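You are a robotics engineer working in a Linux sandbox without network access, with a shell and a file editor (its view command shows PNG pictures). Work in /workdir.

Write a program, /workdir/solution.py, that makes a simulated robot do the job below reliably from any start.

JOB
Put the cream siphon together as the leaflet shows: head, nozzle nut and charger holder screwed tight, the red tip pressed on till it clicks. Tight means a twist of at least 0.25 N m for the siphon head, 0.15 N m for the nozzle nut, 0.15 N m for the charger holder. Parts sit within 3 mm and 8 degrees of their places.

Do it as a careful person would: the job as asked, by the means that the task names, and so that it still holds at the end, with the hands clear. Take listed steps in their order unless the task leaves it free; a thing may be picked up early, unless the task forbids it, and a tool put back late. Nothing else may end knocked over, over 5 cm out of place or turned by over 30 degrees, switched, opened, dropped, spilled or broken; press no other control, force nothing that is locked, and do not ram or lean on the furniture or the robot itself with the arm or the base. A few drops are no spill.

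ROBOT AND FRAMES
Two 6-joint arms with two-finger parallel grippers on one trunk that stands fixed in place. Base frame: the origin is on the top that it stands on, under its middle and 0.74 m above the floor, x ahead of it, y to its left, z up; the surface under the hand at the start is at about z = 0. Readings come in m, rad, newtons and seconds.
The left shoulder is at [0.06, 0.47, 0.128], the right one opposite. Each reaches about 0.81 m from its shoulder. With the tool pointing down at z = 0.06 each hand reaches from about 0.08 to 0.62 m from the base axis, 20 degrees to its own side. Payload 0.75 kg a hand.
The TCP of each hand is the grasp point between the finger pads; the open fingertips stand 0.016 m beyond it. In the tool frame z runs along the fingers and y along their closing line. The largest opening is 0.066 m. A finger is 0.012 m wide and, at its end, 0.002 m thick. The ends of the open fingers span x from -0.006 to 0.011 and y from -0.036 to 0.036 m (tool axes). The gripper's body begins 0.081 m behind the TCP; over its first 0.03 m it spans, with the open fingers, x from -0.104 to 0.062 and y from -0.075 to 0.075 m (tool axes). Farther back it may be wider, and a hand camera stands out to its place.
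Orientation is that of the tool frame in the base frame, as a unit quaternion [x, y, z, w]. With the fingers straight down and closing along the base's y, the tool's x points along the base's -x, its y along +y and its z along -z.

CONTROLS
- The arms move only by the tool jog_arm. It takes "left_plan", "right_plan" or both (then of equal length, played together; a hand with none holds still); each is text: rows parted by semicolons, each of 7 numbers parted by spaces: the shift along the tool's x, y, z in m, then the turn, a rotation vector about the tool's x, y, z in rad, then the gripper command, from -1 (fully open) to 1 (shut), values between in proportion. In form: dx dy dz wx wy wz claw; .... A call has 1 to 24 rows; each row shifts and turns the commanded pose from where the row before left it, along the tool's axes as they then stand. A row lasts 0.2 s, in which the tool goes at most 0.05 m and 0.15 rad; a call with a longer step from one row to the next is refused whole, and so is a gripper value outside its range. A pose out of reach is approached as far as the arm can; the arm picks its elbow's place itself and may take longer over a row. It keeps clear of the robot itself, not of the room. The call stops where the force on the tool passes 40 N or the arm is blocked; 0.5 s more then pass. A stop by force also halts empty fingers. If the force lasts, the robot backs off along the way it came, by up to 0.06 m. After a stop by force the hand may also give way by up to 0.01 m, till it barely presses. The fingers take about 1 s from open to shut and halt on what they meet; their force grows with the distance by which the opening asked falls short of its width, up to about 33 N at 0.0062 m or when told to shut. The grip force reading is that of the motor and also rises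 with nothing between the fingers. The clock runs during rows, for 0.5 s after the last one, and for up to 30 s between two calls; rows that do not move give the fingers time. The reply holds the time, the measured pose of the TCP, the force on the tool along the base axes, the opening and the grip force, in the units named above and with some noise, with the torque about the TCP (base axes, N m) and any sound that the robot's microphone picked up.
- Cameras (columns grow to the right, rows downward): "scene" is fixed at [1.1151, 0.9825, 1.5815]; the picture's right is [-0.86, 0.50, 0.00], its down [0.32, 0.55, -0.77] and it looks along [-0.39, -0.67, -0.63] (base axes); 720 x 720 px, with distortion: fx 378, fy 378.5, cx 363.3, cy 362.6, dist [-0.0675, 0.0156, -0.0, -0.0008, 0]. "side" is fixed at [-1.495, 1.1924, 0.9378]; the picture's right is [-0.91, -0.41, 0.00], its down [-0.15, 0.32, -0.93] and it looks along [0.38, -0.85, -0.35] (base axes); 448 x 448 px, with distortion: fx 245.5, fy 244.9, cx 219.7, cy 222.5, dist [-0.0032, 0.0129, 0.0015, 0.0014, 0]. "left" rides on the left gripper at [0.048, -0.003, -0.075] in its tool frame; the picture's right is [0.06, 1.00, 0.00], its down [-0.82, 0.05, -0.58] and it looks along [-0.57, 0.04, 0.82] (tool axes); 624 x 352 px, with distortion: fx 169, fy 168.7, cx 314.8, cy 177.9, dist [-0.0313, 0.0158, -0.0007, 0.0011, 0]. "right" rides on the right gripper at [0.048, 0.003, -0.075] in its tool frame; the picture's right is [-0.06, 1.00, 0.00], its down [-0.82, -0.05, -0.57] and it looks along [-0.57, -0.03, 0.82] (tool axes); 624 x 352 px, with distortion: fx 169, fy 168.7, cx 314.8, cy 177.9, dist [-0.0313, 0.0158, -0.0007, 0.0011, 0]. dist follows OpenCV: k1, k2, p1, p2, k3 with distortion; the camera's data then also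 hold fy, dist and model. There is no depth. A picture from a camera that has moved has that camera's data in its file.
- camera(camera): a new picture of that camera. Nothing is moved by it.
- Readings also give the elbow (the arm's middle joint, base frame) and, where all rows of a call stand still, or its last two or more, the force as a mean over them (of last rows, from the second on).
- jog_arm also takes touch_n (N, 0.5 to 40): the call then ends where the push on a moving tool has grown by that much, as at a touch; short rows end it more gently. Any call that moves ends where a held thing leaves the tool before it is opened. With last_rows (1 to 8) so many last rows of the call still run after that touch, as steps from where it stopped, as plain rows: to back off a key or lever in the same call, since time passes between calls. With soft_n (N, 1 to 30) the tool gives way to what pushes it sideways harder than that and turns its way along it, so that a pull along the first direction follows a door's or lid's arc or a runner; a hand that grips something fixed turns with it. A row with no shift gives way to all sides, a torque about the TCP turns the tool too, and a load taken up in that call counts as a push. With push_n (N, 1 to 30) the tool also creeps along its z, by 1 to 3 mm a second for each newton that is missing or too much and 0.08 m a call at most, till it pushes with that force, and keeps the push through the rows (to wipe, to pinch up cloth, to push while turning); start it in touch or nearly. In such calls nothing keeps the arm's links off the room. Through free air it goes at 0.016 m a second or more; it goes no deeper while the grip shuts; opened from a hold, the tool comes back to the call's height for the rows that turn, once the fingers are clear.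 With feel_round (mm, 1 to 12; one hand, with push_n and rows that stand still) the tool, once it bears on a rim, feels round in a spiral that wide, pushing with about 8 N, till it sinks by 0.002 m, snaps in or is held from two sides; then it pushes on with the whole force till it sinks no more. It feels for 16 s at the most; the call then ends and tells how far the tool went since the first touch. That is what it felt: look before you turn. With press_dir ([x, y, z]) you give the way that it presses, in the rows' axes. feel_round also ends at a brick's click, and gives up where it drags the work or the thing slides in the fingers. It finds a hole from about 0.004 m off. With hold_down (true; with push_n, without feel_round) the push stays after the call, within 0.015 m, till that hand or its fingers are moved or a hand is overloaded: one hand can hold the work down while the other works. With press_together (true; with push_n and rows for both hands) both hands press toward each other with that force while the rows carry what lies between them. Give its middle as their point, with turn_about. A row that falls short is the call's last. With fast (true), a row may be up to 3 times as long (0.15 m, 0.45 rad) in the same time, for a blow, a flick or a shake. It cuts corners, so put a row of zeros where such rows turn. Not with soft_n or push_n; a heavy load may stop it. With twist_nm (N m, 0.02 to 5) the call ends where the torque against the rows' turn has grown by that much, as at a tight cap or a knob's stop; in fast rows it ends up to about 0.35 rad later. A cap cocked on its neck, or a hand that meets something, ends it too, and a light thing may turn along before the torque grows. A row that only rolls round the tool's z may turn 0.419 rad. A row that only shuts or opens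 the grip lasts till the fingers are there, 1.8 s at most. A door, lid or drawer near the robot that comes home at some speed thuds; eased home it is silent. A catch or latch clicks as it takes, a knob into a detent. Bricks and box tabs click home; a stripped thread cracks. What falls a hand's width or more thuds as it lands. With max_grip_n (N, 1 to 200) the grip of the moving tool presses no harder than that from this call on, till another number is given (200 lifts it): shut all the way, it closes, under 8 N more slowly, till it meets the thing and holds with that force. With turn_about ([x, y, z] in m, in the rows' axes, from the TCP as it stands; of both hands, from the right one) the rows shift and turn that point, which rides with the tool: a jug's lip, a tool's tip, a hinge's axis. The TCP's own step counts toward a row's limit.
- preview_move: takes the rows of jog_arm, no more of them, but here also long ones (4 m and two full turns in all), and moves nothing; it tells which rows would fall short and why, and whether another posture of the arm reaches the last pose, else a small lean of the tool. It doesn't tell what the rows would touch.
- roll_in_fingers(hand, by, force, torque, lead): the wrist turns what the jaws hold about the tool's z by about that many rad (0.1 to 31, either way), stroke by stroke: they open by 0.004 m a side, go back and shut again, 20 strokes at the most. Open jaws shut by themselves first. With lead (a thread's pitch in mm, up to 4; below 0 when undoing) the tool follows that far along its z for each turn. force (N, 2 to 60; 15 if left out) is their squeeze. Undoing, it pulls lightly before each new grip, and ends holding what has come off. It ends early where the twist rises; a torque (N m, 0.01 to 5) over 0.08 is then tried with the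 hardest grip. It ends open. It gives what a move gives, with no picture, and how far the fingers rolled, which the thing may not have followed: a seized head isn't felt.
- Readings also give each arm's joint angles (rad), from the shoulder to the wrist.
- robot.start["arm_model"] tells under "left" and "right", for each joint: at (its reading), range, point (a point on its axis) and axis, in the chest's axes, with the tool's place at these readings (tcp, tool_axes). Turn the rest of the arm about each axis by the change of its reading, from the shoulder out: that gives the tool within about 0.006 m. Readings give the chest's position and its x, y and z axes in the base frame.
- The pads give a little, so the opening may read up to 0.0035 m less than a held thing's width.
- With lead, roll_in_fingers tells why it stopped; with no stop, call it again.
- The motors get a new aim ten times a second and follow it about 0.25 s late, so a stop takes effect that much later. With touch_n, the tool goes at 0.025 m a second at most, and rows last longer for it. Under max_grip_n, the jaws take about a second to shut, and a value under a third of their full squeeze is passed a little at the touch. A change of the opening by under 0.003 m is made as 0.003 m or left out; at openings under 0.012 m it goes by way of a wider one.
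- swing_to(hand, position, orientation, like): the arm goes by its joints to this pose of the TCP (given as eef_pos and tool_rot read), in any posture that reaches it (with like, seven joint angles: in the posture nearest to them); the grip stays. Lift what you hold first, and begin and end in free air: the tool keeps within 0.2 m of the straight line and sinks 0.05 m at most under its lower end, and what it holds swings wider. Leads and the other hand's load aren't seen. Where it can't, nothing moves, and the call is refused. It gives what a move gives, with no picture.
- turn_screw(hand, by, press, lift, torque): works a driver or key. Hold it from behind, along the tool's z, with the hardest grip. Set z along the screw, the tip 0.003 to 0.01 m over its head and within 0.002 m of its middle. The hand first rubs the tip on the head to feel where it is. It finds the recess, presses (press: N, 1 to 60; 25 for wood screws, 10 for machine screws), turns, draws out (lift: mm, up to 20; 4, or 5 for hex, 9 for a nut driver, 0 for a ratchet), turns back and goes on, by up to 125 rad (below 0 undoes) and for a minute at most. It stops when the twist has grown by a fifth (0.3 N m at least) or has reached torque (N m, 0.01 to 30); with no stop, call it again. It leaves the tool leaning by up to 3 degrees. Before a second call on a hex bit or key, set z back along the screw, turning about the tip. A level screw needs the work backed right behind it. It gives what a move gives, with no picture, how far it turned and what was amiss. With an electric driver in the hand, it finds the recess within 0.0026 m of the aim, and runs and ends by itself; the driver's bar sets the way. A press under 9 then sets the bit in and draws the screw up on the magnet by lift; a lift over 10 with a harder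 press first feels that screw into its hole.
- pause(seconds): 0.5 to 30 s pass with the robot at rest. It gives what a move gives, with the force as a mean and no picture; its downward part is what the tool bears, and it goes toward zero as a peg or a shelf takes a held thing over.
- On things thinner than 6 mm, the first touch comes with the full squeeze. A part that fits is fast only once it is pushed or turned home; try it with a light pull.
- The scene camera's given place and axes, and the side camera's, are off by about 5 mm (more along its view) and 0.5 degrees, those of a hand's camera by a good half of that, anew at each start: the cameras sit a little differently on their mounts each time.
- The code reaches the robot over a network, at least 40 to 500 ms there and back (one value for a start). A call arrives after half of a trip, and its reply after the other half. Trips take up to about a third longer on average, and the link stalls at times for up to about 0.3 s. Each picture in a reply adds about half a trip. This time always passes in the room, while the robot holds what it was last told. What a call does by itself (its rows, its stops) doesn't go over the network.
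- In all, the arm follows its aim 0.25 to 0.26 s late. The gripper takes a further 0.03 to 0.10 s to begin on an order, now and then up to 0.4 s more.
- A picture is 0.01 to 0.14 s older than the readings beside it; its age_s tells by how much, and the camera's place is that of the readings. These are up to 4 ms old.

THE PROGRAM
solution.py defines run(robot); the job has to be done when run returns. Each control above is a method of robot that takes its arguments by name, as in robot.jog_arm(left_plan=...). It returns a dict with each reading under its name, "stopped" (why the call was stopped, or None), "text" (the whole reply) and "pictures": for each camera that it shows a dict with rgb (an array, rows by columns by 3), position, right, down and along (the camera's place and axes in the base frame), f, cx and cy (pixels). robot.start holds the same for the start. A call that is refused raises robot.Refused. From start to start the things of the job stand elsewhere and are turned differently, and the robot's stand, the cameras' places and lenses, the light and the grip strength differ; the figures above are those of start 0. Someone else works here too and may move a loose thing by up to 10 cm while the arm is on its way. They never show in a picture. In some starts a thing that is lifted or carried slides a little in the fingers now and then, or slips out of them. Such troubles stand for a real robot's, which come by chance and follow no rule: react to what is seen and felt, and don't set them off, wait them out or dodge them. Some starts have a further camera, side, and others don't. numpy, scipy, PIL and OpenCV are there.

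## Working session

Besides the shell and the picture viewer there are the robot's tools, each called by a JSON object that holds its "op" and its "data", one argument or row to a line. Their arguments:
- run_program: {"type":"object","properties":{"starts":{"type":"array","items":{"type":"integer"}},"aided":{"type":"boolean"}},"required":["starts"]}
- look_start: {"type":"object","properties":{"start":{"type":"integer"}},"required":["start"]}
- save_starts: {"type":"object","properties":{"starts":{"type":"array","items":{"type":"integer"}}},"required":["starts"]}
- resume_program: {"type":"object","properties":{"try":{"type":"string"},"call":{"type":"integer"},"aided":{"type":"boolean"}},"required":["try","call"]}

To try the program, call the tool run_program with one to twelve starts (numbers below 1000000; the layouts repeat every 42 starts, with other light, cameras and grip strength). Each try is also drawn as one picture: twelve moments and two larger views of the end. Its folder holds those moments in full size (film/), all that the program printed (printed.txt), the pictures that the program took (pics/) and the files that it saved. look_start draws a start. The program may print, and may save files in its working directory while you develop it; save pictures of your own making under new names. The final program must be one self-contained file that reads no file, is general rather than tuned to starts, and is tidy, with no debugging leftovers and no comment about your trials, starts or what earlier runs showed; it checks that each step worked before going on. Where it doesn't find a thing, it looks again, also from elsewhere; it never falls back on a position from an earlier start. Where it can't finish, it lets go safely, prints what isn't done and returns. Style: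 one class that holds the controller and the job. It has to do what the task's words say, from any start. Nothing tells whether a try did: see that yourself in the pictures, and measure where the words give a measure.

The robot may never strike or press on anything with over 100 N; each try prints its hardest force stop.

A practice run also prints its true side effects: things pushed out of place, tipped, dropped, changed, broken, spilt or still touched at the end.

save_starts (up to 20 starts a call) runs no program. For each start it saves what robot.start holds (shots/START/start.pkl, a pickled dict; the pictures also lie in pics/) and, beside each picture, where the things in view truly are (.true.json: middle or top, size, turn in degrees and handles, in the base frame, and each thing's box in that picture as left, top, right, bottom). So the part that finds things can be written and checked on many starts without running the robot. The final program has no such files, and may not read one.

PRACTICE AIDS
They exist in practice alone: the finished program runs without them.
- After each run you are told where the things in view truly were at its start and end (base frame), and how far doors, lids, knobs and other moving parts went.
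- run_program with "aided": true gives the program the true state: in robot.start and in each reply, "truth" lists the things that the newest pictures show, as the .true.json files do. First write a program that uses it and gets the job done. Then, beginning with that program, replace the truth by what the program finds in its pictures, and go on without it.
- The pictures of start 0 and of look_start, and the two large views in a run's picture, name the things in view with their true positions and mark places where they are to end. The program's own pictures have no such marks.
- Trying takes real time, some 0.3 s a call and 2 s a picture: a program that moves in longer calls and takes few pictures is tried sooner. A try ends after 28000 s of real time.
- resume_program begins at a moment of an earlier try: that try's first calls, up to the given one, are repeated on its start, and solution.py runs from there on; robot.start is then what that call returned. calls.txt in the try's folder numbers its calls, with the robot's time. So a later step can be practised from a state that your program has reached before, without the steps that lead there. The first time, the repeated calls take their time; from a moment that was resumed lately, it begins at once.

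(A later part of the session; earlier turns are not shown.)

```bash
cd /workdir && cat src/f_hands.py
```

```text
    # ------------------------------------------------------------ taking and giving

    def grasps(self, name, headings, tilts, height=None, depth=None, across=PAD[0]):
        """Tool poses in the part's frame, with the fingers to both sides of its axis."""
        grip = GRIPS[name]
        R = pointing(headings, tilts)
        return pose(R, UP * (height or grip.height) - R @ np.array([across, grip.aside, FINGERTIP - (depth or grip.depth)]))

    def set_down_ways(self, hand, name, grasp, mouth, depth, things):
        """The readings and costs with which the held part can go down at the mouth, for all headings."""
        spins = pose(turn(2, np.linspace(-np.pi, np.pi, 72, endpoint=False)))
        levels = pose(p=np.outer([HOVER, 0, -depth], UP))
        ways = mouth @ levels @ spins[:, None] @ grasp
        return self.rank(hand, np.concatenate([ways, ways[:, -1:] @ pose(p=-0.03 * UP)], 1), GRIPS[name].width + 0.008, things)

    def best_grasp(self, name, things, mouth=None, depth=0.0, narrow=False):
        """How a loose part is best taken, with a narrow and shallow grasp if asked, so that it can go that deep into a mouth; or None."""
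        place, grip = self.places[name], GRIPS[name]
        up = place[2, :3]
        if up[2] > 0.6:
            headings, tilts = np.linspace(-np.pi, np.pi, 48, endpoint=False), np.linspace(-0.2, grip.tilt + 0.3 * narrow, 6 + 2 * narrow)
        else:
            leans = np.arange(-5, 6) * 0.11 if narrow else [-0.15, 0, 0.15]
            headings, tilts = np.arctan2(-up[1], -up[0]) + np.add.outer([0, np.pi], leans).ravel(), np.arange(0.95 - 0.2 * narrow, 2, 0.2)
            tilts = np.r_[tilts, -tilts]
        if name == "head":
            headings = headings[np.abs(np.cos(headings)) > 0.75]
        opening = min(WIDEST, grip.width + (0.8 if narrow else 2) * GAP)
        best = Record(cost=np.inf)
        for hand, tilt in product([self.turner] if self.on_siphon(name) else self.arms, tilts):
            grasps = self.grasps(name, headings, tilt, depth=min(grip.depth, 0.005) if narrow else None)
            ways = place @ grasps[:, None] @ pose(p=np.outer([-APPROACH, -APPROACH / 2, 0], UP))
            ways = np.concatenate([ways, shifted(ways[:, -1:], LIFT * UP)], 1)
            q, cost = self.rank(hand, ways, opening, things, 0.003 * narrow)
            cost += 4 * np.abs(ways[:, 0, 2, 1]) + 0.5 * (1 + ways[:, 0, 2, 2]) + 1.5 * (tilt < -0.5) + grip.level * abs(tilt)
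            i = cost.argmin()
            if cost[i] < best.cost and mouth is not None:
                cost[i] += self.set_down_ways(hand, name, grasps[i], mouth, depth, things)[1].min()
            if cost[i] < best.cost:
                best = Record(cost=cost[i], hand=hand, grasp=grasps[i], q=q[i, 0], opening=opening)
        return best if np.isfinite(best.cost) else None

    def regrasp(self, name, grasp, tool):
        """The pose of the tool for this grasp, with the round part's frame turned to suit the tool's heading."""
        place = self.places[name]
        side = place[:3, :3].T @ tool[:3, 1]
        return place @ pose(turn(2, np.arctan2(side[1], side[0]) - np.arctan2(grasp[1, 1], grasp[0, 1]))) @ grasp

    def refit(self, name, view):
        """Fits a loose part anew, to one picture from near by."""
        place = self.places[name]
        screens = {other: at for other, at in self.without(name).items() if distance_to(other, at, middle_of(name, place)) < 0.12}
        spin = 0.1 if abs(place[2, 2]) < 0.6 or name == "head" else 0.0
        found, = best_of([fit([group(start, (0.002, 0.002, 0.001), 0.01, spin)], [view], screens, slack=0)
                          for start in ({name: place}, sought({name: place}, [view], screens, 0.008, 0.002))])
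        self.note("refit", name, found.score, (middle_of(name, found.parts[name]) - middle_of(name, place)) * 1000)
        if found.score < FOUND:
            raise self.Trouble(f"the {name} is not where it lay")
        self.places.update(found.parts)

    def close_on(self, hand, name, force):
        self.set_grip(hand, max_grip_n=force)
        self.note("width", name, self.arms[hand].opening)
        if not 0.6 < self.arms[hand].opening / GRIPS[name].width < 1.35:
            raise self.Trouble(f"the {hand} hand missed the {name}")

    def above_ground(self, hand, tool):
        """The tool's pose, raised as far as it takes to keep the fingertips off the board and the table."""
        half = self.arms[hand].opening / 2 + 0.002
        tips = apply(tool, list(product((-0.0025, 0.009), (-half, half), (FINGERTIP,))))
        return shifted(tool, max(0.0, (BOARD * (self.past_board(tips) < 0) + 0.002 - tips[:, 2]).max()) * UP)

    def take(self, name, mouth=None, depth=0.0):
        """Takes a loose part up, and returns the hand that holds it. If it cannot go to the mouth from where it lies, it is first laid elsewhere."""
        way = self.best_grasp(name, self.without(name), mouth, depth) or self.best_grasp(name, self.without(name), mouth, depth, True)
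        if not way:
            if mouth is not None:
                self.put_aside(self.take(name))
            raise self.Trouble(f"no hand can take the {name} as it lies and bring it to its place")
        hand, grip, lodged = way.hand, GRIPS[name], self.on_siphon(name)
        self.note("grasp", name, hand, "cost", way.cost, "tilt", np.arctan2(-way.grasp[2, 0], -way.grasp[2, 2]), way.q.round(2), way.opening)
        (self.hold_bottle if lodged else self.rest)(OTHER[hand])
        self.set_grip(hand, way.opening, max_grip_n=200)
        self.travel(hand, way.q)
        for back in (0.6 * APPROACH, 0):
            self.refit(name, self.look(hand))
            goal = self.above_ground(hand, self.regrasp(name, way.grasp, self.tool(hand))) @ pose(p=(0, 0, -back))
            self.glide(hand, goal, 0.006)
            self.settle(hand, goal, 0.0015 if back else 0.0008, rise=0.003 if back else 0.001)
        tool = self.tool(hand)
        self.close_on(hand, name, grip.force)
        self.arms[hand].load = Record(name=name, place=centred(invert(tool) @ self.places.pop(name), grip), taken_at=tool)
        self.glide(hand, shifted(tool, (LIFT + depth * lodged) * UP), 0.006)
        if lodged:
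            self.leave_bottle(OTHER[hand])
        return hand

    def free_spots(self, *leaving):
        """Level spots on the board and the table, and how far each is from the nearest thing but those that are leaving."""
        spots = np.array(list(product(np.arange(0.13, 0.42, 0.015), np.arange(-0.3, 0.301, 0.015), [0.0])))
        spots = np.vstack([self.places[name][:3, 3] for name in leaving[:1]] + [spots])
        spots[:, 2] = BOARD * (self.past_board(spots) < 0)
        free = {name: distance_to(name, place, spots) for name, place in self.without(*leaving).items()}
        level = np.min([np.abs(self.past_board(spots))] + [free.pop(name) for name in list(free) if name not in GRIPS], 0) > 0.04
        free = np.min([*free.values(), self.from_relief(spots + 0.06 * UP), self.from_relief(spots + 0.26 * UP) - 0.075], 0)
        return spots[level], free[level]

    def put_aside(self, hand):
        """Puts what the hand holds down on a free spot, standing or lying as it was found."""
        load = self.arms[hand].load
        for _ in range(4):
            rise = self.line(hand, shifted(self.tool(hand), 0.022 * UP), 0.005)
            if rise is not None and self.clearance(hand, self.arms[hand].q, alone=True)[0] < 0.01:
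                self.follow(hand, rise)
        R = (load.taken_at @ load.place)[:3, :3]
        R = frame(R[:, 2] * ((0, 0, 1) if abs(R[2, 2]) > 0.6 else (1, 1, 0)), R[:, 0])
        resting = pose(R, -R[:, 2] * HEIGHT[load.name] / 2)
        resting = shifted(resting, -lowest(load.name, resting) * UP)
        spots, free = self.free_spots()
        for spot in spots[np.argsort(length(spots - (0.27, 0.1 * SIDE[hand], 0)) - 5 * free.clip(max=0.11))[:80:4]]:
            q, cost = self.set_down_ways(hand, load.name, resting @ invert(load.place), pose(p=spot), 0.0, self.places)
            if np.isfinite(cost.min()):
                self.travel(hand, q[cost.argmin(), 0])
                goal = self.above_ground(hand, true_tool(SIDE[hand], self.arms[hand].errors, q[cost.argmin(), 1]))
                self.glide(hand, shifted(goal, 0.003 * UP), 0.005)
                self.settle(hand, goal, 0.002, tries=5)
                return self.let_go(hand)
        raise self.Trouble(f"there is no free spot for the {load.name}")

    def glance(self, hand):
        """Fits the held part, which may have slid or turned between the pads, to a picture of its own hand."""
        view, load, tool = self.look(hand), self.arms[hand].load, self.tool(hand)
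        starts = [{load.name: tool @ about(PAD, (0, angle, 0)) @ load.place} for angle in sorted(np.arange(-6, 7) * 0.08, key=abs)]
        found, = best_of([fit([group(start, 0.0015, 0.04, pivot=apply(tool, PAD))], [view], slack=0) for start in starts], 0.05)
        self.note("glance", found.score, rotvec((invert(tool) @ found.parts[load.name] @ invert(load.place))[:3, :3]), found.parts[load.name][:3, 2:].T)
        if found.score > FOUND:
            load.place = centred(invert(tool) @ found.parts[load.name], GRIPS[load.name])

    def sight(self, hand):
        """Fits the held part and the siphon to pictures of both hands."""
        views = [self.look(hand), self.look(OTHER[hand])]
        load, tool = self.arms[hand].load, self.tool(hand)
        starts = [tool @ about(PAD, (0, angle, 0)) @ load.place for angle in (0, -0.15, 0.15, -0.35, 0.35)]
        place, score, _ = self.fit_with_top(load.name, starts, views, 0.0007, 0.007, 0.1, pivot=apply(tool, PAD))
        if score < FOUND - 0.05:
            raise self.Trouble(f"the {load.name} is not in the hand as it should be")
        load.place = invert(tool) @ place

    def over(self, hand, mouth, height):
        """The tool's pose that puts the held part in line with the mouth, its end that high over it."""
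        load = self.arms[hand].load
        part = self.tool(hand) @ load.place
        return pose(frame(mouth[:3, 2], part[:3, 0]), apply(mouth, height * UP)) @ invert(load.place)

    def offset(self, hand, mouth):
        """Where the held part's end is in the frame of the mouth."""
        return (invert(mouth) @ self.tool(hand) @ self.arms[hand].load.place)[:3, 3]

    def bring(self, hand, mouth, depth):
        load = self.arms[hand].load
        q, cost = self.set_down_ways(hand, load.name, invert(load.place), mouth, depth, self.places)
        if np.isinf(cost.min()):
            raise self.Trouble(f"the {load.name} cannot be brought to its place")
        self.note("bring", cost.min(), q[cost.argmin(), 0].round(2))
        self.travel(hand, q[cost.argmin(), 0])

    def lower(self, hand, mouth, height, within=0.0004):
        """Brings the held part in line with the mouth, that high over it, coming from above."""
        if self.offset(hand, mouth)[2] > height + 0.004:
            self.glide(hand, self.over(hand, mouth, height + 0.002), 0.004)
        self.settle(hand, self.over(hand, mouth, height), within, self.arms[hand].load.place[:3, 3], 0.0015)
        self.note("lowered", height * 1000, self.offset(hand, mouth) * 1000)

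    def sink(self, hand, mouth, depth, push):
        """Lowers the held part step by step till it is that deep in the mouth or meets that push, and tells how deep it got."""
        arm = self.arms[hand]
        give = np.clip(push * (jacobian(arm.side, arm.q)[2] ** 2 / STIFFNESS).sum(), 0.0045, 0.016)
        height, behind, easy, felt = self.offset(hand, mouth)[2], 0.0, (arm.aim, arm.play), [2.0]
        for _ in range(40):
            if height < 0.0005 - depth or behind > give or felt[-1] > np.median(felt) + 2.5 * push:
                break
            asked = min(0.005 if height < -0.02 and not behind else 0.003, height + depth + 0.001)
            felt.append(self.glide(hand, self.over(hand, mouth, height - asked), 0.004)[hand + "_ft_force"][2])
            gained = height - self.offset(hand, mouth)[2]
            height, behind = height - gained, max(0.0, behind + asked - 1.5 * gained)
            if behind < 0.003:
                easy = (arm.aim, arm.play)
            self.note("   sink", self.offset(hand, mouth) * 1000, behind * 1000, give * 1000, felt[-1])
        if behind >= 0.003:
            self.send(hand, [easy[0]])
            arm.play = easy[1]
        return -height

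    def work_spot(self):
        """A free place for the bottle, where one hand can screw from above while the other holds the bottle; and the former hand."""
        spots, free = self.free_spots(*self.built)
        reaches = length(spots[:, None, :2] - SHOULDER[:2] * [(1, 1), (1, -1)])
        near, far, moves = reaches.min(1), reaches.max(1), length((spots - self.places["bottle"][:3, 3])[:, :2])
        cost = 20 * (near - 0.42).clip(0) + 12 * (far - 0.58).clip(0) + 15 * (0.12 - free).clip(0) + 10 * (0.2 - spots[:, 0]).clip(0)
        cost += np.where((free < 0.06) | (near > 0.455), np.inf, moves + 0.4 * (moves > 0))
        best = (np.inf,)
        for i in np.argsort(cost)[:60]:
            hand = list(self.arms)[reaches[i].argmin()]
            total = cost[i] + self.holds(OTHER[hand], pose(p=spots[i]))[2].min() if cost[i] < best[0] - 1.0 else np.inf
            if total < best[0] - 0.1:
                best = min(best, (total + 2 * self.hindered(spots[i]), i, hand))
        if len(best) == 1:
            raise self.Trouble("there is no free place to work at")
        self.note("spot", best, spots[best[1]], cost[best[1]], free[best[1]])
        return spots[best[1]], best[2]

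    def hindered(self, spot):
        """How many of the parts near a spot will be hard to take once the siphon stands there."""
        near = [name for name, place in self.without(*self.built).items() if name in SEATS and length(middle_of(name, place) - spot) < 0.17]
        top = pose(p=spot + (HEIGHT["siphon"] + 0.01) * UP)
        return sum(not self.best_grasp(name, {**self.without(name, *self.built), "siphon": pose(p=spot)}, top) for name in near)

    def holds(self, hand, place):
        """Grasps round the bottle's body that leave the other hand room above, with their readings and costs."""
        headings = np.linspace(-np.pi, np.pi, 48, endpoint=False)
        grasps = np.vstack([self.grasps("bottle", headings, tilt, 0.095, 0.013) for tilt in (1.25, 1.4, 1.55, -1.1, -1.3, -1.5)])
        ways = place @ grasps[:, None] @ pose(p=np.outer([-0.06, -0.03, 0], UP))
        return (grasps, *self.rank(hand, ways, WIDEST, {**self.without(*self.built), "sweep": place}))

    def withdraw(self, hand, back=APPROACH):
        """Opens the fingers, if they are shut, and draws them back."""
        arm = self.arms[hand]
        if arm.grip == 1:
            self.set_grip(hand, arm.opening + 0.012, max_grip_n=200)
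        goal = self.tool(hand) @ pose(p=(0, 0, -back))
        self.glide(hand, goal, 0.006)
        self.settle(hand, goal, 0.005, rise=0.006)
        arm.strained = True

    def let_go(self, hand):
        arm = self.arms[hand]
        self.places[arm.load.name] = self.tool(hand) @ arm.load.place
        arm.load = None
        self.withdraw(hand)
```

```bash
cd /workdir && cat src/g_screw.py src/h_job.py src/z_end.py
```

```text
    # ------------------------------------------------------------ screwing and pressing

    def hold_bottle(self, hand):
        self.rest(OTHER[hand])
        grasps, q, cost = self.holds(hand, self.places["bottle"])
        if np.isinf(cost.min()):
            raise self.Trouble("the bottle cannot be held where it stands")
        self.note("hold", cost.min(), cost.argmin() // 48, q[cost.argmin(), 0].round(2))
        self.set_grip(hand, WIDEST, max_grip_n=200)
        self.travel(hand, q[cost.argmin(), 0])
        for back in (0.035, 0.0):
            self.refit_built([self.look(hand)])
            goal = self.regrasp("bottle", grasps[cost.argmin()], self.tool(hand)) @ pose(p=(0, 0, -back))
            self.glide(hand, goal, 0.006)
            self.settle(hand, goal, 0.001, rise=0.003)
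        self.close_on(hand, "bottle", 200)

    def leave_bottle(self, hand):
        self.withdraw(hand, 0.06)
        self.rest(hand)

    def from_above(self, name, roll, across=0.0):
        """The turner's pose on the part's axis, with its last joint about at this roll and its fingers beside what is in their way."""
        drive, place = DRIVES[name], self.places[name]
        tools = place @ self.grasps(name, np.linspace(-np.pi, np.pi, 120, endpoint=False), 0.0, drive.height, drive.depth, across)
        rolls = -SIDE[self.turner] * self.angles(self.turner, tools)[:, 0, 5]
        cost = np.abs(rolls - roll) + 9 * (np.abs(rolls) > 2.85)
        if name in ("head", "tip"):
            cost += 9 * (np.abs(tools[:, :3, 0] @ place[:3, 0]) < 0.8)
        if np.isnan(cost).all():
            raise self.Trouble(f"the {name} cannot be reached from above")
        return tools[np.nanargmin(cost)]

    def rolled(self):
        return -SIDE[self.turner] * self.arms[self.turner].q[5]

    def roll(self, angle, step, **options):
        """Turns the turner's last joint alone; positive angles tighten."""
        count = int(abs(angle) / step) + 1
        return self.send(self.turner, list(self.arms[self.turner].aim @ pose(turn(2, angle * np.arange(1, count + 1) / count))), **options)

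    def drive(self, name, angle, step, **options):
        """Turns the gripped part on its thread, and books how far it went."""
        start = self.rolled()
        reply = self.roll(angle, step, **options)
        angle = self.rolled() - start
        self.built[name] = max(SEATS[name].home, self.built[name] - DRIVES[name].pitch * angle / (2 * np.pi))
        self.stand(self.places["bottle"] @ pose(turn(2, -angle * (name == "head"))))
        if self.arms[self.turner].opening < 0.6 * GRIPS[name].width:
            raise self.Trouble(f"the fingers slid off the {name}")
        return reply

    def twist(self, reply):
        """The torque against the turner's tightening."""
        arm = self.arms[self.turner]
        return -chain(arm.side, arm.q)[0][:3, 2] @ reply[self.turner + "_moment"]

    def hold_and_hover(self, name, roll):
        """One hand takes hold of the bottle, and the other opens over the part."""
        self.hold_bottle(OTHER[self.turner])
        self.set_grip(self.turner, GRIPS[name].width + 0.013, max_grip_n=200)
        goal = self.angles(self.turner, shifted(self.from_above(name, roll), APPROACH * UP))[0]
        if np.isnan(goal).any():
            raise self.Trouble(f"the {name} cannot be reached from above")
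        self.travel(self.turner, goal)

    def reach_round(self, name, heights, across=0.0):
        """Lowers the turner on the part's axis by these heights, looking anew before each."""
        for up in heights:
            self.refit_built([self.look(self.turner)], np.arange(-3, 4) * 0.3 if name == "head" and up else (0.0,))
            goal = shifted(self.from_above(name, self.rolled(), across), up * UP)
            self.glide(self.turner, goal, 0.007)
            self.settle(self.turner, goal, 0.002 if up else 0.0008, UP * (FINGERTIP - DRIVES[name].depth), 0.004 if up else 0.0015)

    def loosen_grip(self, name):
        self.set_grip(self.turner, GRIPS[name].width + 0.011, max_grip_n=200)

    def turn_back(self, name, roll, across=0.0):
        """Lets go of the part, turns the wrist back to this roll and reaches round the part again."""
        hand, lift = self.turner, DRIVES[name].lift
        if lift:
            self.withdraw(hand, lift)
        else:
            self.loosen_grip(name)
        self.roll(-SIDE[hand] * self.angles(hand, self.from_above(name, roll))[0, 5] - self.rolled(), 0.41)
        self.reach_round(name, (0.02, 0) if lift else (0,), across)

    def wrench(self, name, friction):
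        """Grips hard and turns on in small steps, till the twist is well over tight or the fingers slide. Returns the twists felt."""
        arm, tight = self.arms[self.turner], DRIVES[name].tight
        self.close_on(self.turner, name, 200)
        width, felt = arm.opening, [0.0]
        while len(felt) <= 10 and self.rolled() < 2.85 and felt[-1] < tight + SURPLUS:
            reply = self.drive(name, 0.06, 0.04)
            felt.append(self.twist(reply) - friction)
            if reply["stopped"] or arm.opening < width - 0.001 or max(felt) > max(tight, felt[-1] + 0.09):
                break
        self.note("   wrench", self.rolled(), np.round(felt[1:], 2), reply[OTHER[self.turner] + "_moment"][2] if felt[1:] else "", width, arm.opening)
        return felt

    def tighten(self, name, friction):
        """Twists the part home, with a fresh grip whenever the fingers slide. Tells whether it came tight."""
        tight, peaks = DRIVES[name].tight, []
        while True:
            if self.rolled() > 2.3 or (peaks and DRIVES[name].lift):
                self.turn_back(name, 0.8, 0.002)
            elif not DRIVES[name].lift:
                self.loosen_grip(name)
                self.reach_round(name, (0,), 0.002)
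            felt = self.wrench(name, friction)
            peaks.append(max(felt))
            if peaks[-1] > tight + SURPLUS or sum(peak > tight + 0.45 * SURPLUS for peak in peaks) == 3:
                return True
            if len(peaks) == 6 or (len(felt) > 10 and peaks[-1] < 0.07):
                return max(peaks) > tight + 0.25 * SURPLUS

    def screw(self, name):
        """Screws a part that lies on its thread tight, stroke by stroke."""
        hand, drive, seat = self.turner, DRIVES[name], SEATS[name]
        self.hold_and_hover(name, -STROKE - 0.2)
        idle, snags = [self.twist(self.roll(0.1, 0.05)) for _ in range(2)], 0
        self.reach_round(name, (0.02, 0))
        for _ in range(11):
            self.close_on(hand, name, drive.squeeze)
            self.driven.add(name)
            self.glide(hand, shifted(self.tool(hand), -0.002 * UP))
            reply = self.drive(name, STROKE - 0.05 - self.rolled(), 0.25, twist_nm=0.1)
            self.note("stroke", self.rolled(), "left", (self.built[name] - seat.home) * 1000, self.twist(reply), reply[OTHER[hand] + "_moment"][2], np.round(idle, 2))
            if not reply["stopped"]:
                idle.append(self.twist(reply))
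            elif self.built[name] > (seat.loose + seat.home) / 2 and snags < 2:
                snags += 1
                self.drive(name, -min(1.5, self.rolled() + 2.85), 0.2)
            elif self.tighten(name, np.clip(np.median(idle), 0.0, 0.2)):
                return
            self.turn_back(name, -STROKE)
        raise self.Trouble(f"the {name} does not come tight")

    def press(self, name):
        """Presses a part straight down till it clicks."""
        hand, arm = self.turner, self.arms[self.turner]
        self.hold_and_hover(name, 0.0)
        self.reach_round(name, (0.02, 0))
        self.close_on(hand, name, 200)
        self.driven.add(name)
        start, self.sounds, clicked = self.tool(hand), [], 0
        for _ in range(18):
            sunk = start[2, 3] - self.tool(hand)[2, 3]
            push = self.glide(hand, shifted(start, -(sunk + 0.003) * UP), 0.002)[hand + "_ft_force"][2]
            self.note("   press", (self.tool(hand) - start)[:3, 3] * 1000, push)
            clicked += any("snap" in sound or "click" in sound for sound in self.sounds)
            if clicked > 2 or push > (26 if clicked else 33) or sunk > 0.016:
                break
        self.send(hand, [chain(arm.side, arm.q)[0]])

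    # ------------------------------------------------------------ the steps

    def place_bottle(self):
        """Stands the bottle where both hands can work on it."""
        self.find_siphon()
        spot, self.turner = self.work_spot()
        if length((spot - self.places["bottle"][:3, 3])[:2]) > 0.001:
            ground = pose(p=spot)
            hand = self.take("bottle", ground, 0.0)
            self.bring(hand, ground, 0.0)
            for height in (0.02, 0.008):
                self.glance(hand)
                self.lower(hand, ground, height, 0.002)
            self.sink(hand, ground, 0.02, 6.0)
            self.let_go(hand)
            self.find_siphon()
            if length(self.places["bottle"][:3, 3] - spot) > 0.02:
                raise self.Trouble("the bottle does not stand where it was put")

    def watch(self, hand, name, placed=False):
        """Sets the other hand's camera to see the held part and its mouth from the side, clear of the way down."""
        arm, watcher, mouth = self.arms[hand], OTHER[hand], self.seat(name)
        stations = [self.over(hand, mouth, 0.0), self.over(hand, mouth, -SEATS[name].depth)]
        ahead = np.array([nearest(q, arm.q) for q in self.angles(hand, np.array(stations + [stations[1] @ pose(p=-APPROACH * UP)]))])
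        arm.ahead = ahead[np.isfinite(ahead).all(1)]
        try:
            if not placed or self.clearance(watcher, self.arms[watcher].q, things={})[0] < 0.012:
                marks = apply(mouth, np.outer([-0.015, 0, 0.018], UP))
                unlike = [self.view_from(hand).camera[:3, 3], mouth[:3, 3] + np.cross(self.tool(hand)[:3, 1], UP)]
                if not self.look_at(watcher, marks, 0.11, (0.15, 0.6), unlike):
                    raise self.Trouble(f"the seat of the {name} cannot be watched")
        finally:
            arm.ahead = ahead[:0]

    def line_up(self, hand, name):
        """Brings the held part just over its mouth, till the pictures show it in line."""
        for allowed in np.array([0.5, 0.5, 0.5, 0.7, 0.9, 1.2, 1.5]) * MM * (1 if name == "piston" else 1.4):
            self.sight(hand)
            mouth = self.seat(name)
            *aside, height = self.offset(hand, mouth)
            self.note("offset", self.offset(hand, mouth) * 1000, (self.tool(hand) @ self.arms[hand].load.place)[:2, 2])
            if length(aside) < allowed and height < 0.006:
                return mouth
            self.watch(hand, name, placed=True)
            high = height > 0.014 or length(aside) > 0.004
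            self.lower(hand, mouth, 0.01 if high else 0.0035, 0.002 if high else 0.8 * allowed)
        raise self.Trouble(f"the {name} does not come in line with its seat")

    def slid_past(self, hand, name):
        """Whether a part that goes only a little way on has gone down beside its mouth."""
        if name not in ("nut", "charger", "tip"):
            return False
        self.sight(hand)
        self.note("past", self.offset(hand, self.seat(name)) * 1000)
        return length(self.offset(hand, self.seat(name))[:2]) > 0.0035

    def put_on(self, name):
        """Takes a part up and sets it on its seat, while the other hand watches from the side."""
        seat = SEATS[name]
        if not self.on_siphon(name):
            self.locate(name)
        hand = self.take(name, self.seat(name), seat.depth)
        self.driven.discard(name)
        self.bring(hand, self.seat(name), seat.depth)
        self.watch(hand, name)
        for peck in range(8 if name == "piston" else 4):
            aside = 0.0006 * (peck > 1) * turn(2, 2.4 * peck)[0]
            depth = self.sink(hand, shifted(self.line_up(hand, name), aside), seat.depth, seat.push)
            self.note("sunk", depth * 1000)
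            if depth > seat.entered and not self.slid_past(hand, name):
                break
            self.glide(hand, shifted(self.tool(hand), (0.009 - self.offset(hand, self.seat(name))[2]) * UP), 0.004)
        else:
            raise self.Trouble(f"the {name} does not go onto its seat")
        self.let_go(hand)
        if np.isinf(self.inspect(name, [self.look(hand), self.look(OTHER[hand])])):
            raise self.Trouble(f"the {name} does not sit right")

    def assemble(self, name):
        """One step of the leaflet."""
        if name == "bottle":
            return self.place_bottle()
        if name not in self.built:
            self.put_on(name)
        if name in DRIVES:
            (self.press if name == "tip" else self.screw)(name)
            self.withdraw(self.turner, 0.045)
            self.leave_bottle(OTHER[self.turner])
            if self.inspect(name) > 0.0022:
                raise self.Trouble(f"the {name} is not home")
        self.built[name] = SEATS[name].home
        self.stand(self.places["bottle"])

    def clear_hands(self):
        """Puts down what is held, lets go of what is gripped, and takes both hands out of the way."""
        hands = sorted(self.arms, key=lambda hand: (bool(self.arms[hand].load), -self.tool(hand)[2, 3]))
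        for hand in hands * 2:
            arm = self.arms[hand]
            with suppress(self.Trouble, self.robot.Refused):
                if arm.load:
                    self.put_aside(hand)
                elif arm.grip == 1 or self.clearance(hand, arm.q)[0] < 0.004:
                    self.withdraw(hand, 0.05)
            with suppress(self.Trouble, self.robot.Refused):
                self.rest(hand)

    def achieve(self, name):
        """Tries a step till it has worked, looking at how things stand after each trouble."""
        lost = 0
        for attempt in range(ATTEMPTS):
            try:
                if any(arm.load for arm in self.arms.values()):
                    raise self.Trouble("what a hand holds could not be put down")
                if attempt % 3 == 2:
                    self.seek([other for other in LOOKS if other not in self.built and not self.on_siphon(other)], self.survey())
                if attempt and name in SEATS:
                    self.find_siphon()
                    if name not in self.places or self.on_siphon(name):
                        self.inspect(name)
                self.assemble(name)
                return True
            except (self.Trouble, self.robot.Refused) as trouble:
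                print(f"{name}: {trouble}")
                self.note("TROUBLE", trouble)
                lost += isinstance(trouble, self.Lost)
                if lost == 2:
                    break
            finally:
                self.clear_hands()
        return False

    def run(self):
        self.take_stock()
        steps = ["bottle", *SEATS]
        while steps and self.achieve(steps[0]):
            steps.pop(0)
        print("Not done: " + ", ".join(steps) if steps else "The siphon is put together.")
    def note(self, *words):
        pass

    def note_fit(self, score, views, tint):
        self.last_score, self.last_views, self.last_tint = score, views, tint


def run(robot):
    SiphonJob(robot).run()
```

```bash
cd /workdir && cat t53.py; echo ------; cat t65.py; echo ------; cat show.py; echo -----; cat harness.py; echo ----; cat st.sh seg.sh; cat ed.py
```

```text
from show import *
import sys
def state(run,cp,n):
    j=loadjob('runs/'+run,cp); C={c[0]:c for c in pickle.load(open('runs/%s/calls.pkl'%run,'rb'))}
    for h,a in j.arms.items():
        a.q,a.play=C[n][5][h]; a.aim=chain(a.side,a.q)[0]
        a.opening=[C[k][3][h+'_grip_width'] for k in range(n,0,-1) if k in C and h+'_grip_width' in C[k][3]][0]
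    return j,C
def hold(j,C,run,hand,name,n):
    f=[f for f in sorted(glob.glob('runs/%s/views/*.pkl'%run)) if int(f[-8:-4])<n][-1]; v=load_view(f); a=j.arms[hand]
    j.places=dict(v.places); tool=true_tool(a.side,a.errors,C[n-1][5][hand][0])
    a.load=Record(name=name,place=centred(invert(tool)@j.places.pop(name),GRIPS[name]),taken_at=tool)
if __name__=='__main__':
  for run,n,g in (('028_start8',756,752),('028_start11',998,995)):
    j,C=state(run,'before_tip',n); hold(j,C,run,'left','tip',g)
    def look_at(hand,marks,near,heights,unlike=(),facing=(0,0,0)):
        for m,nr,hs,room in ((marks,near,heights,0.025),(marks[1:],near,heights,0.025),(marks[:2],near,heights,0.025),(marks,0.16,heights,0.025),(marks,near,(0,0.9),0.025),(marks,near,heights,0.015)):
            c=j.vantage(hand,m,nr,hs,unlike,facing,room); 
            if c: d=j.view_from(hand,q=c[-1]).camera[:3,3]-marks[1]
            print(run,len(m),nr,hs,room,c and (length(d),np.arcsin(unit(d)[2]),unit(d)@j.tool('left')[:3,1]))
        return True
    j.look_at=look_at; print(j.tool('left'), j.places['holder'][:3,3]-j.places['nut'][:3,3]); j.watch('left','tip')
------
"""carries: joint readings with the true middle of the held part"""
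from t59 import *
def carries(d):
    C=pickle.load(open(d+'/calls.pkl','rb')); out=[]; W={}
    for l in open(d+'/log.txt'):
        w=l.split()
        if len(w)>5 and w[3]=='grasp': g=(w[4],w[5])
        if len(w)>5 and w[3]=='width' and 'g' in dir() and g and w[4]==g[0]: W[int(w[0][1:])]=g; g=None
    cur=None
    for c in C:
        r=c[3]
        if c[0] in W: cur=Record(name=W[c[0]][0],hand=W[c[0]][1],q=[],p=[],n=[],f=[]); out.append(cur); continue
        if not cur or 'left_eef_pos' not in r: continue
        if r[cur.hand+'_grip_force']<3 or r[cur.hand+'_grip_width']<0.003 or (cur.n and r[cur.hand+'_grip_width']>cur.w+0.003): cur=None; continue
        cur.w=r[cur.hand+'_grip_width']
        t=[t for t in r.get('truth',[]) or [] if NAMES.get(t['name'])==cur.name]
        if t and (cur.hand+'_plan' in c[2] or c[2].get('hand')==cur.hand): cur.q.append(c[5][cur.hand][0]); cur.p.append(t[0]['centre']); cur.n.append(c[0]); cur.f.append(r[cur.hand+'_ft_force'])
    return [c for c in out if len(c.n)>2]
if __name__=='__main__':
  for d in sorted(sum((glob.glob('runs/%s_start*'%a) for a in sys.argv[1:]),[])):
    j=loadjob(d,'before_bottle'); o=[]
    for c in carries(d):
        if c.name in('bottle','head'): continue
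        a=j.arms[c.hand]; T=true_tool(a.side,a.errors,np.array(c.q)); p=np.array(c.p)-[0.002,0,0]; x=apply(invert(T[0]),p[0]); e=(p-apply(T,x[None])[:,0])*1000
        k=[i for i in range(len(p)) if length((p[i]-p[-1])[:2])<0.01][0]
        o.append('%s%s%s %2.0f %2.0f %2.0f'%(c.name[:3],c.hand[0].upper(),'-' if c.q[k][4]<0 else '+',*e[k]))
    print(d[5:],'%3.0f %3.0f'%tuple(a.errors[4]*1000 for a in j.arms.values()),' | '.join(o[-7:]))
------
from harness import *
import glob
from tools import mont
def loadjob(run,cp):
    j=Dev.__new__(Dev); j.__dict__.update(pickle.load(open(f'{run}/cp_{cp}.pkl','rb'))); j.note=lambda *w:print(*[fmt(x) for x in w]); return j
def views_of(run,j=None,tag=None):
    V=[pickle.load(open(f,'rb')) for f in sorted(glob.glob(run+'/views/*.pkl'))]
    V=[revive(v) for v in V if tag is None or v.tag==tag]
    if j: [j.place_view(v) for v in V]
    return V
def draw(v,parts,screens={},size=300,pad=1.6,centre=None,half=None,text=''):
    cols=visible_outline(v,parts,screens,1.5); uv=project(v.lens,v.camera,cols[0])
    if centre is not None:
        c=project(v.lens,v.camera,np.array(centre)); h=half/length(centre-v.camera[:3,3])*169
    elif len(uv)<3: return np.zeros((size,size,3),np.uint8)
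    else: c=(uv.min(0)+uv.max(0))/2; h=max(np.ptp(uv,axis=0).max()*pad/2,15)
    k=size/2/h; at=centre if centre is not None else cols[0].mean(0)
    up=project(v.lens,v.camera,at+UP*0.001)-project(v.lens,v.camera,at); a=np.arctan2(up[0],-up[1]); R=np.array([[np.cos(a),np.sin(a)],[-np.sin(a),np.cos(a)]])*k
    im=cv2.warpAffine(v.rgb[...,::-1].copy(),np.c_[R,size/2-R@c],(size,size),flags=cv2.INTER_CUBIC); im=np.clip(255*(im/255.)**0.75,0,255).astype(np.uint8)
    for u,f in zip(uv,cols[4]): cv2.circle(im,tuple(np.round((size/2+R@(u-c))*8).astype(int)),5,(0,255,0) if f else (255,255,0),-1,cv2.LINE_AA,3)
    cv2.putText(im,text,(3,size-5),0,0.4,(255,255,255),1)
    return im
def cal(n):
    j=loadjob('cal',n); return j,views_of(j.run_dir,j,'survey')
-----
"""development harness: logging, checkpoints, truth"""
import os; os.environ.setdefault('OMP_NUM_THREADS','1'); os.environ.setdefault('OPENBLAS_NUM_THREADS','1')
import pickle, time, traceback, copy
from siphon import *
import siphon
cv2.setNumThreads(1)
np.set_printoptions(precision=4,suppress=True,linewidth=200)
NAMES={'siphon bottle':'bottle','head gasket':'gasket','valve piston':'piston','gas charger':'charger','siphon head':'head','nozzle nut':'nut','charger holder':'holder','tulip tip':'tip'}
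def fmt(w):
    if isinstance(w,(float,np.floating)): return '%.4g'%w
    return str(w)
def light(view):
    return Record(**{k:v for k,v in vars(view).items() if k not in ('smooth','tints','edges','maps')})
def load_view(path):
    v=pickle.load(open(path,'rb')); return revive(v)
def revive(v):
    if hasattr(siphon,'develop'): siphon.develop(v)
    else: v.smooth=cv2.GaussianBlur(255*(np.float32(v.rgb)/255)**0.75,(0,0),0.6)
    v.maps={}
    return v
def truth_place(t):
    """rough pose from the practice truth"""
    n=NAMES[t['name']]; c=np.array(t['centre']); tilt=np.radians(t['tilt']); yaw=np.radians(t['yaw'])
    if t['tilt']<45:
        R=turn(2,yaw+np.pi)
        if n=='head': c=c-R[:,0]*0.010
    else: R=frame([np.cos(yaw),np.sin(yaw),0],UP)
    return pose(R,c-R[:,2]*HEIGHT[n]/2-[0.002,0,0])
class Dev(SiphonJob):
    def __init__(s,robot,resume=None):
        if resume:
            s.__dict__.update(pickle.load(open(resume,'rb'))); s.robot=robot
            for a in s.arms.values(): a.strained=True
        else:
            s.ncall=0; s.truth={t['name']:t for t in robot.start.get('truth',[])}; s.tag=''; s.now=0
            super().__init__(robot)
        s.out=open('log.txt','w'); s.calls=[]; s.t0=time.time(); os.makedirs('views',exist_ok=True)
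    def note(s,*w):
        s.out.write('[%d %.0fs cpu%.0f] '%(s.ncall,s.now,time.process_time())+' '.join(fmt(x) for x in w)+'\n'); s.out.flush()
    def call(s,name,**k):
        aims={h:a.aim.copy() for h,a in s.arms.items()}
        s.ncall+=1
        r=super().call(name,**k)
        s.now=r.get('time',s.now); s.reply=r if name!='camera' else getattr(s,'reply',None)
        for t in r.get('truth',[]) or []: s.truth[t['name']]=t
        s.calls.append((s.ncall,name,k,{a:b for a,b in r.items() if a!='pictures'},aims,{h:(a.q.copy(),a.play.copy()) for h,a in s.arms.items()}))
        if r.get('stopped'): s.note('STOPPED',name,r['stopped'][:250])
        for line in r.get('text','').split('\n'):
            if any(w in line.lower() for w in ('sound','click','heard','thud','crack')): s.note('SOUND',line)
        return r
    def look(s,hand):
        v=super().look(hand); v.n=s.ncall; v.tag=s.tag; v.truth=copy.deepcopy(s.truth); v.places=dict(s.places); v.held={a.load.name:s.tool(h)@a.load.place for h,a in s.arms.items() if a.load}
        pickle.dump(light(v),open('views/%04d.pkl'%s.ncall,'wb')); return v
    def checkpoint(s,name):
        d={k:v for k,v in s.__dict__.items() if k not in ('robot','out','calls','t0','last_views')}
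        pickle.dump(d,open('cp_%s.pkl'%name,'wb')); s.note('CHECKPOINT',name,s.ncall); s.save()
    def save(s): pickle.dump(s.calls,open('calls.pkl','wb'))
    def guarded(s,f):
        try: f()
        except Exception: s.note(traceback.format_exc()); print(traceback.format_exc()[-600:])
        finally: s.save(); s.note('END wall',time.time()-s.t0)
def board_from_truth(j):
    t=j.truth['siphon parts board']; j.board=pose(turn(2,np.radians(t['yaw'])),[t['centre'][0]-0.002,t['centre'][1],0])
def fit_from_truth(j,name,U):
    tn=[a for a,b in NAMES.items() if b==name][0]; t=U[-1].truth[tn]; P=truth_place(t); c=middle_of(name,P)
    if name=='head': P=shifted(P,[0,0,t['foot_top_z'][0]-P[2,3]])
    lying=abs(P[2,2])<0.5; best=None
    for a in (np.arange(16)*np.pi/8 if lying else [0]):
        if lying: R=frame([np.cos(a),np.sin(a),0],UP); P=pose(R,c-R[:,2]*HEIGHT[name]/2)
        P=shifted(P,search({name:P},U,{},0.014)[0])
        g,=fit([group({name:P},0.004,0.05,0.2 if lying or name=='head' else 0)],U,slack=0.0004)
        if best is None or g.score>best.score: best=g
    return best,c
def tr(j,name):
    t=j.truth.get([a for a,b in NAMES.items() if b==name][0]); return t and (name,t['centre'],t['yaw'],t['tilt'],t['foot_top_z'])
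class Job(Dev):
    def achieve(s,name):
        s.tag=name; s.step=name; s.checkpoint('before_'+name); done=super().achieve(name)
        s.note('DONE' if done else 'FAILED',name,*( [tr(s,n) for n in {'bottle',name}] if s.truth else [])); return done
    def clear_hands(s):
        import sys
        if sys.exc_info()[0] is not None: return      # a slip in the code: stop here
        super().clear_hands()
    def inspect(s,name,views=None):
        r=super().inspect(name,views)
        if s.truth: s.note('   truth',tr(s,name),tr(s,'bottle'))
        return r
    def hold_and_hover(s,name,roll):
        s.checkpoint('on_'+name); super().hold_and_hover(name,roll)
    def go_on(s):
        steps=['bottle',*SEATS]; steps=steps[steps.index(s.step):]
        while steps and s.achieve(steps[0]): steps.pop(0)
        print('left',steps)
----
#!/bin/bash
# st.sh run : short status of each try
for d in $(ls -d runs/$1_start* | sort -V); do echo "== $d $(grep -h 'DONE\|FAILED' $d/log.txt | awk '{printf "%s:%s%s ", $5, $2, ($4=="FAILED"?"(FAILED)":"")}') $(grep END $d/log.txt)"; grep -h "TROUBLE\|Error\|SOUND" $d/log.txt | cut -c1-150 | head -${2:-12}; done
#!/bin/bash
# seg.sh run from to [width]: log lines between two call numbers
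awk -v a=$2 -v b=$3 '{n=substr($1,2)+0} n>=a && n<=b' runs/$1/log.txt | grep -v "${SKIP:-settle}" | sed -E 's/ cpu[0-9]+\]/]/; s/([0-9]\.[0-9]{2})[0-9]{2}([] ])/\1\2/g; s/  +/ /g' | cut -c1-${4:-190}
def sub(path, old, new, count=1):
    s=open(path).read(); assert old in s, (path, old[:60]); open(path,'w').write(s.replace(old,new,count))
def between(path, a, b, new):
    s=open(path).read(); i=s.index(a); k=s.index(b,i) if b else len(s); open(path,'w').write(s[:i]+new+s[k:])
```

```bash
cd /workdir && cat t59.py; echo ------; cat t64.py; echo -----; cat tc.py; echo ----; cat t51.py; ls cal | head -50; ls runs | wc -l; du -sh runs; df -h . | tail -1
```

```text
"""which further errors of the arm explain the survey better"""
from show import *
import sys
np.set_printoptions(precision=1,linewidth=220,suppress=True)
def data(d):
    f='cal/tr_%s.pkl'%d[5:]
    if os.path.exists(f): return pickle.load(open(f,'rb'))
    j=loadjob(d,'before_bottle'); V=[v for v in views_of(d,j,'survey')]
    tr=tracks([features(v) for v in V],np.array([v.camera for v in V]),0.011)
    out=(j.arms,np.array([v.readings[v.hand] for v in V]),np.array([v.hand for v in V]),tr); pickle.dump(out,open(f,'wb')); return out
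def full(side,e,x,q):
    a=true_angles(side,e,q)+x[:6]*(q-[1,0,1.6,0,1.5,0])+x[6:12]*(np.cos(q-[1,0,1.6,0,1.5,0])-1)
    T,axes,piv=chain(side,a)
    upper=turn(2,-side*a[:,0])@turn(1,a[:,1]); fore=upper@turn(1,a[:,2]-np.pi/2); roll=fore@turn(0,-side*a[:,3]); bent=roll@turn(1,a[:,4])
    for F,p,k in ((bent,piv[:,3],12),(roll,piv[:,3],18),(fore,piv[:,3],24),(upper,piv[:,2],30),(turn(2,-side*a[:,0]),piv[:,0],36)):
        M=pose(F,p); T=M@pose(rotation(x[k+3:k+6]),x[k:k+3])@invert(M)@T
    return foot_pose(side,e)@T
SETS={'none':{},'gain':{i:0.03 for i in range(6)},'gaincos':{i:0.03 for i in range(12)},'shift':{k+i:0.005 for k in (12,18,24,30,36) for i in range(3)},'tilt':{k+3+i:0.02 for k in (12,18,24,30,36) for i in range(3)}}
def solve(d,S,base=ERROR_SPREAD):
    arms,readings,hands,tr=data(d); idx=list(S); n=24+len(idx)
    def cameras_of(errors):
        C=np.zeros((len(hands),4,4))
        for (h,a),own in zip(arms.items(),errors.reshape(2,-1)):
            x=np.zeros(42); x[idx]=own[24:]; C[hands==h]=full(a.side,own[:24],x,readings[hands==h])@true_mount(own[:24],a.mount)
        return C
    spread=np.tile(np.r_[base,list(S.values())],2); e=np.concatenate([np.r_[a.errors,np.zeros(len(idx))] for a in arms.values()])
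    e,pts,sc,miss=adjust_bundle(cameras_of,e,spread,*tr,169,[1.5,1,0.7,0.5,0.5,0.5,0.5,0.5])
    return (0.25*np.log1p((miss/0.5)**2)/0.09).sum(),((e/spread)**2).sum(),e.reshape(2,-1)
if __name__=='__main__':
  for d in sys.argv[1:]:
    d='runs/'+d.replace('_','_start')
    for k,S in SETS.items():
        c,p,e=solve(d,S); print(d[5:],k,'%.0f + %.0f'%(c,p),'L',e[0,:6]*1000,e[0,7:12]*1000,e[0,24:]*1000)
------
from t59 import *
from multiprocessing import Pool
names=['g%d'%i for i in range(1,7)]+['c%d'%i for i in range(1,7)]+[f+'.'+k for f in ('bent','roll','fore','upper','head') for k in ('x','y','z','rx','ry','rz')]
def one(d):
    B=ERROR_SPREAD.copy(); B[7:18]=1e-5; out=[]
    c0,p0,e=solve(d,{},B)
    for i in range(42):
        c,p,e=solve(d,{i:0.05},B); out.append((c+p-c0-p0,names[i],e[0,24]*1000,e[1,24]*1000))
    return d,c0,sorted(out)[:7]
if __name__=='__main__':
    with Pool(2) as p:
        for d,c,o in p.map(one,['runs/'+d.replace('_','_start') for d in sys.argv[1:]]): print(d[5:],round(c),' | '.join('%.0f %s %.0f %.0f'%x for x in o))
-----
"""tc.py run from to part,part : calls with truth"""
import pickle,sys
from harness import NAMES
C=pickle.load(open('/workdir/runs/%s/calls.pkl'%sys.argv[1].replace('_','_start'),'rb')); parts=sys.argv[4].split(','); last=None
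for c in C:
    if int(sys.argv[2])<=c[0]<=int(sys.argv[3]):
        r=c[3]; t=[ (NAMES[t['name']][:3],*t['centre'],t['yaw'],t['tilt']) for t in r.get('truth',[]) or [] if NAMES.get(t['name']) in parts]
        h=c[2].get('hand') or c[2].get('camera') or [k[:-5] for k in c[2] if k.endswith('_plan')][0]
        n=len(c[2].get(h+'_plan','').split(';'))
        if len(sys.argv)>5 and t==last: continue
        print(c[0],c[1][:4],h[0],n,*([r.get(h+'_ft_force'),r.get(h+'_eef_pos'),r.get(h+'_grip_width')] if c[1]!='camera' else []),'' if t==last else str(t).replace("'",'').replace(',',''),'STOP' if r.get('stopped') else ''); last=t
----
"""t51.py part run:from:to ... plain crops (no overlay) round the part for all views in the range"""
from show import *
import sys
ims=[]; name=sys.argv[1]
for a in sys.argv[2:]:
    a=a.split(':'); run=a[0].replace('_','_start')
    for n in range(int(a[1]),int(a[2])+1):
        f='runs/%s/views/%04d.pkl'%(run,n)
        if not os.path.exists(f): continue
        v=load_view(f); P=dict(v.places); P.update(getattr(v,'held',{}))
        c=np.array(v.truth[[k for k,b in NAMES.items() if b==name][0]]['centre']) if v.truth else middle_of(name,P[name])
        ims.append(draw(v,{name:P[name] if os.environ.get('O') else pose(p=(0,0,-9))},centre=c,half=float(os.environ.get('HALF',0.055)),size=int(os.environ.get('SIZE',240)),text='%s %d %s'%(a[0],v.n,v.hand)))
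mont(ims,'v/a.png',cols=int(os.environ.get('COLS',6)),labels=['']*99)
cp_0.pkl
cp_1.pkl
cp_10.pkl
cp_11.pkl
cp_12.pkl
cp_13.pkl
cp_14.pkl
cp_15.pkl
cp_2.pkl
cp_3.pkl
cp_4.pkl
cp_5.pkl
cp_6.pkl
cp_7.pkl
cp_8.pkl
cp_9.pkl
cp_f0.pkl
cp_f1.pkl
cp_f10.pkl
cp_f11.pkl
cp_f12.pkl
cp_f13.pkl
cp_f14.pkl
cp_f15.pkl
cp_f2.pkl
cp_f3.pkl
cp_f4.pkl
cp_f5.pkl
cp_f6.pkl
cp_f7.pkl
cp_f8.pkl
cp_f9.pkl
free.pkl
tr_022_start1.pkl
tr_022_start2.pkl
tr_022_start3.pkl
tr_022_start4.pkl
tr_024_start1.pkl
tr_024_start10.pkl
tr_024_start11.pkl
tr_024_start12.pkl
tr_024_start13.pkl
tr_024_start14.pkl
tr_024_start15.pkl
tr_024_start5.pkl
tr_024_start6.pkl
tr_024_start7.pkl
tr_024_start8.pkl
tr_024_start9.pkl
tr_028_start11.pkl
88
13G	runs
/dev/vda        252G   14G   68G  18% /
```

```bash
cd /workdir && cat t58.py; python t58.py 030 2>&1 | cut -c1-220 | head -40; python t65.py 030 | cut -c1-220
```

```text
from show import *
import sys
np.set_printoptions(precision=1,linewidth=200,suppress=True)
for d in sorted(sum((glob.glob('runs/%s_start*'%a) for a in sys.argv[1:]),[])):
    j=loadjob(d,'before_bottle'); L=[l.split() for l in open(d+'/log.txt') if 'calibrated' in l]
    print(d[5:].ljust(12),L[-1][4],L[-1][5][:4],*[' '.join('%4.0f'%x for x in a.errors[:6]*1000)+' |'+' '.join('%5.1f'%x for x in a.errors[7:12]*1000)+' ||' for a in j.arms.values()])
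030_start17  478 0.26    9    1  -10   12  -27   -5 |  0.0   1.5   0.2  -6.6   0.2 ||  -17   -3   -8    7   26   36 |  0.1   2.5  -4.0  -6.5  -0.7 ||
030_start20  604 0.27   -2    1    1    1  -10  -22 |  0.0  -1.1  -2.6  -2.1  -6.5 ||    4    7   -8  -15    1 -122 |  0.0  -1.6   0.7  -0.4   2.2 ||
030_start23  383 0.27   19    4    6  -30    6   85 | -0.0  -0.8   0.2   1.8   0.7 ||    6    3  -10  -39   60  -31 | -1.2   3.1  -9.2  -2.9  -3.6 ||
030_start25  334 0.29  -31  -16  -37   59   53  -55 |  0.5  12.5 -10.3 -11.5   5.4 ||    9    1   -7   -0   11   32 |  0.0   0.8  -0.1   0.8   0.7 ||
030_start26  451 0.28   11   -3   15  -26  -14   40 |  0.3  -1.8   1.4   2.8  -0.1 ||  -16   -1   -8   33   14  -32 |  0.2   3.1  -0.8  -1.5   5.3 ||
030_start27  417 0.26    8    0   -8    1  -17   44 |  0.1   1.0  -0.6  -4.2   2.6 ||    4    3    2  -40   10  -85 |  0.1  -0.4  -1.6  -1.9  -2.6 ||
030_start28  388 0.30  -14  -16  -32   21   60   24 |  0.5   9.8  -3.9  -7.7  12.4 ||   -0   -0    4   15   18   29 |  0.0   1.2  -3.6  -3.1   3.5 ||
030_start29  449 0.30   -2  -22   -3    0   29   -1 |  0.5   4.7  -5.1  -3.6   3.7 ||   21    7  -13  -71   33    3 | -0.6   1.9  -3.5   0.9 -12.4 ||
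030_start30  370 0.31  -18  -17  -23   45   30    8 |  1.0   5.7   5.3  -1.5  10.2 ||    7    9   -5  -12   10  -15 |  0.3  -1.8  -0.3  -2.7   4.1 ||
030_start31  428 0.27   29   -6   -4 -120   -1  -16 |  0.3   1.6   1.8   1.4   1.9 ||    6    8  -10    5  -32   56 | -0.2   0.7   2.0  -0.9   2.6 ||
030_start32  466 0.25   -1    0    8   18  -46   32 |  0.4   0.3   1.8  -1.9   6.4 ||   24   -8  -12 -102    6   42 |  0.5   2.7  -0.9  -2.5  -0.2 ||
030_start33  388 0.27    8    3  -10  -18   12  -54 | -0.3  -0.1  -1.2  -1.2   0.1 ||    7    0   -2  -36   21   51 | -0.6   0.5  -1.4   2.9   6.9 ||
030_start17 -27  26 gasR+  2  3 -1 | pisR+ -1 -1  0 | nutR- -3  1 -1 | chaR+  1  5 -0 | holR+ -3 -5  4 | tipL-  3  2  0
030_start20 -10   1 gasR+ -3 -3  0 | pisR+ -5  6 -0 | nutR- -11  1  1 | chaR+ -10  0 -1 | holR-  0  0  1 | tipR- -3  0  4
030_start23   6  60 gasL+ 11  1 -0 | gasR+  0 -0  0 | pisL- 10  2 -3 | nutL+  8 -1  5 | chaR+  1 -2  1 | holR- 15 -0 -4 | tipR+  9  8  0
030_start25  53  11 gasL+  0 -1 -2 | gasL+  1  0  1 | pisL+  2 -4  1 | nutR+  6 -1  3 | chaR+ -0  0  1 | holR+  5 -0  3 | tipL+ 15  3  4
030_start26 -14  14 gasR+ -1 -0 -0 | pisR+ -1  1  1 | nutR- -1 -3  0 | chaR+ -1 -1 -0 | holL-  0  0 -2 | tipL+  0  0 -1
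030_start27 -17  10 gasR+  1  1 -0 | pisL+ -3 10  1 | nutR- -6  5  1 | chaR+  1  1 -1 | holR+ -4  3 -4 | tipL+ -1  7  4
030_start28  60  18 gasL+  8  4  3 | pisL+  9  4  5 | nutR- 12 -3 -3 | chaR+  3 -6  0 | holR+ 10  1 -0 | tipR+  9 -1  5
030_start29  29  33 gasL+  7  4  3 | pisR+  1  0  0 | nutR-  0  2 -4 | chaR+  4  5  1 | holR+  6 -1 -1 | tipL+ 11 -0 -3
030_start30  30  10 gasL+  1 -1 -0 | gasL+ -2  0  2 | pisL+ -1  3  1 | nutR- -0  1  0 | chaL+  0 -1  1 | holR+  0  1  1 | tipR-  1  0 -0
030_start31  -1 -32 gasL+  0  0  0 | pisL+  0 -1 -1 | nutR+  0 -10  7 | chaR+ -13 -11  2 | holR-  0 -7  7 | tipR+  3 -5  1 | tipL- -2 -4 -7
030_start32 -46   6 gasL+  0  0  0 | pisL+  0  4 -0 | nutL- -12  2 -3 | chaR+ -9 -3 -1 | holR- -0  3  2 | tipL- -12  2  1
030_start33  12  21 pisL+ -0  1 -0 | pisL+ -2  1  1 | nutR+  0  0 -1 | chaL+  1  2  1 | holR+  2 -1  0 | tipL+ -2  2 -1 | tipL+  0  1  1
```

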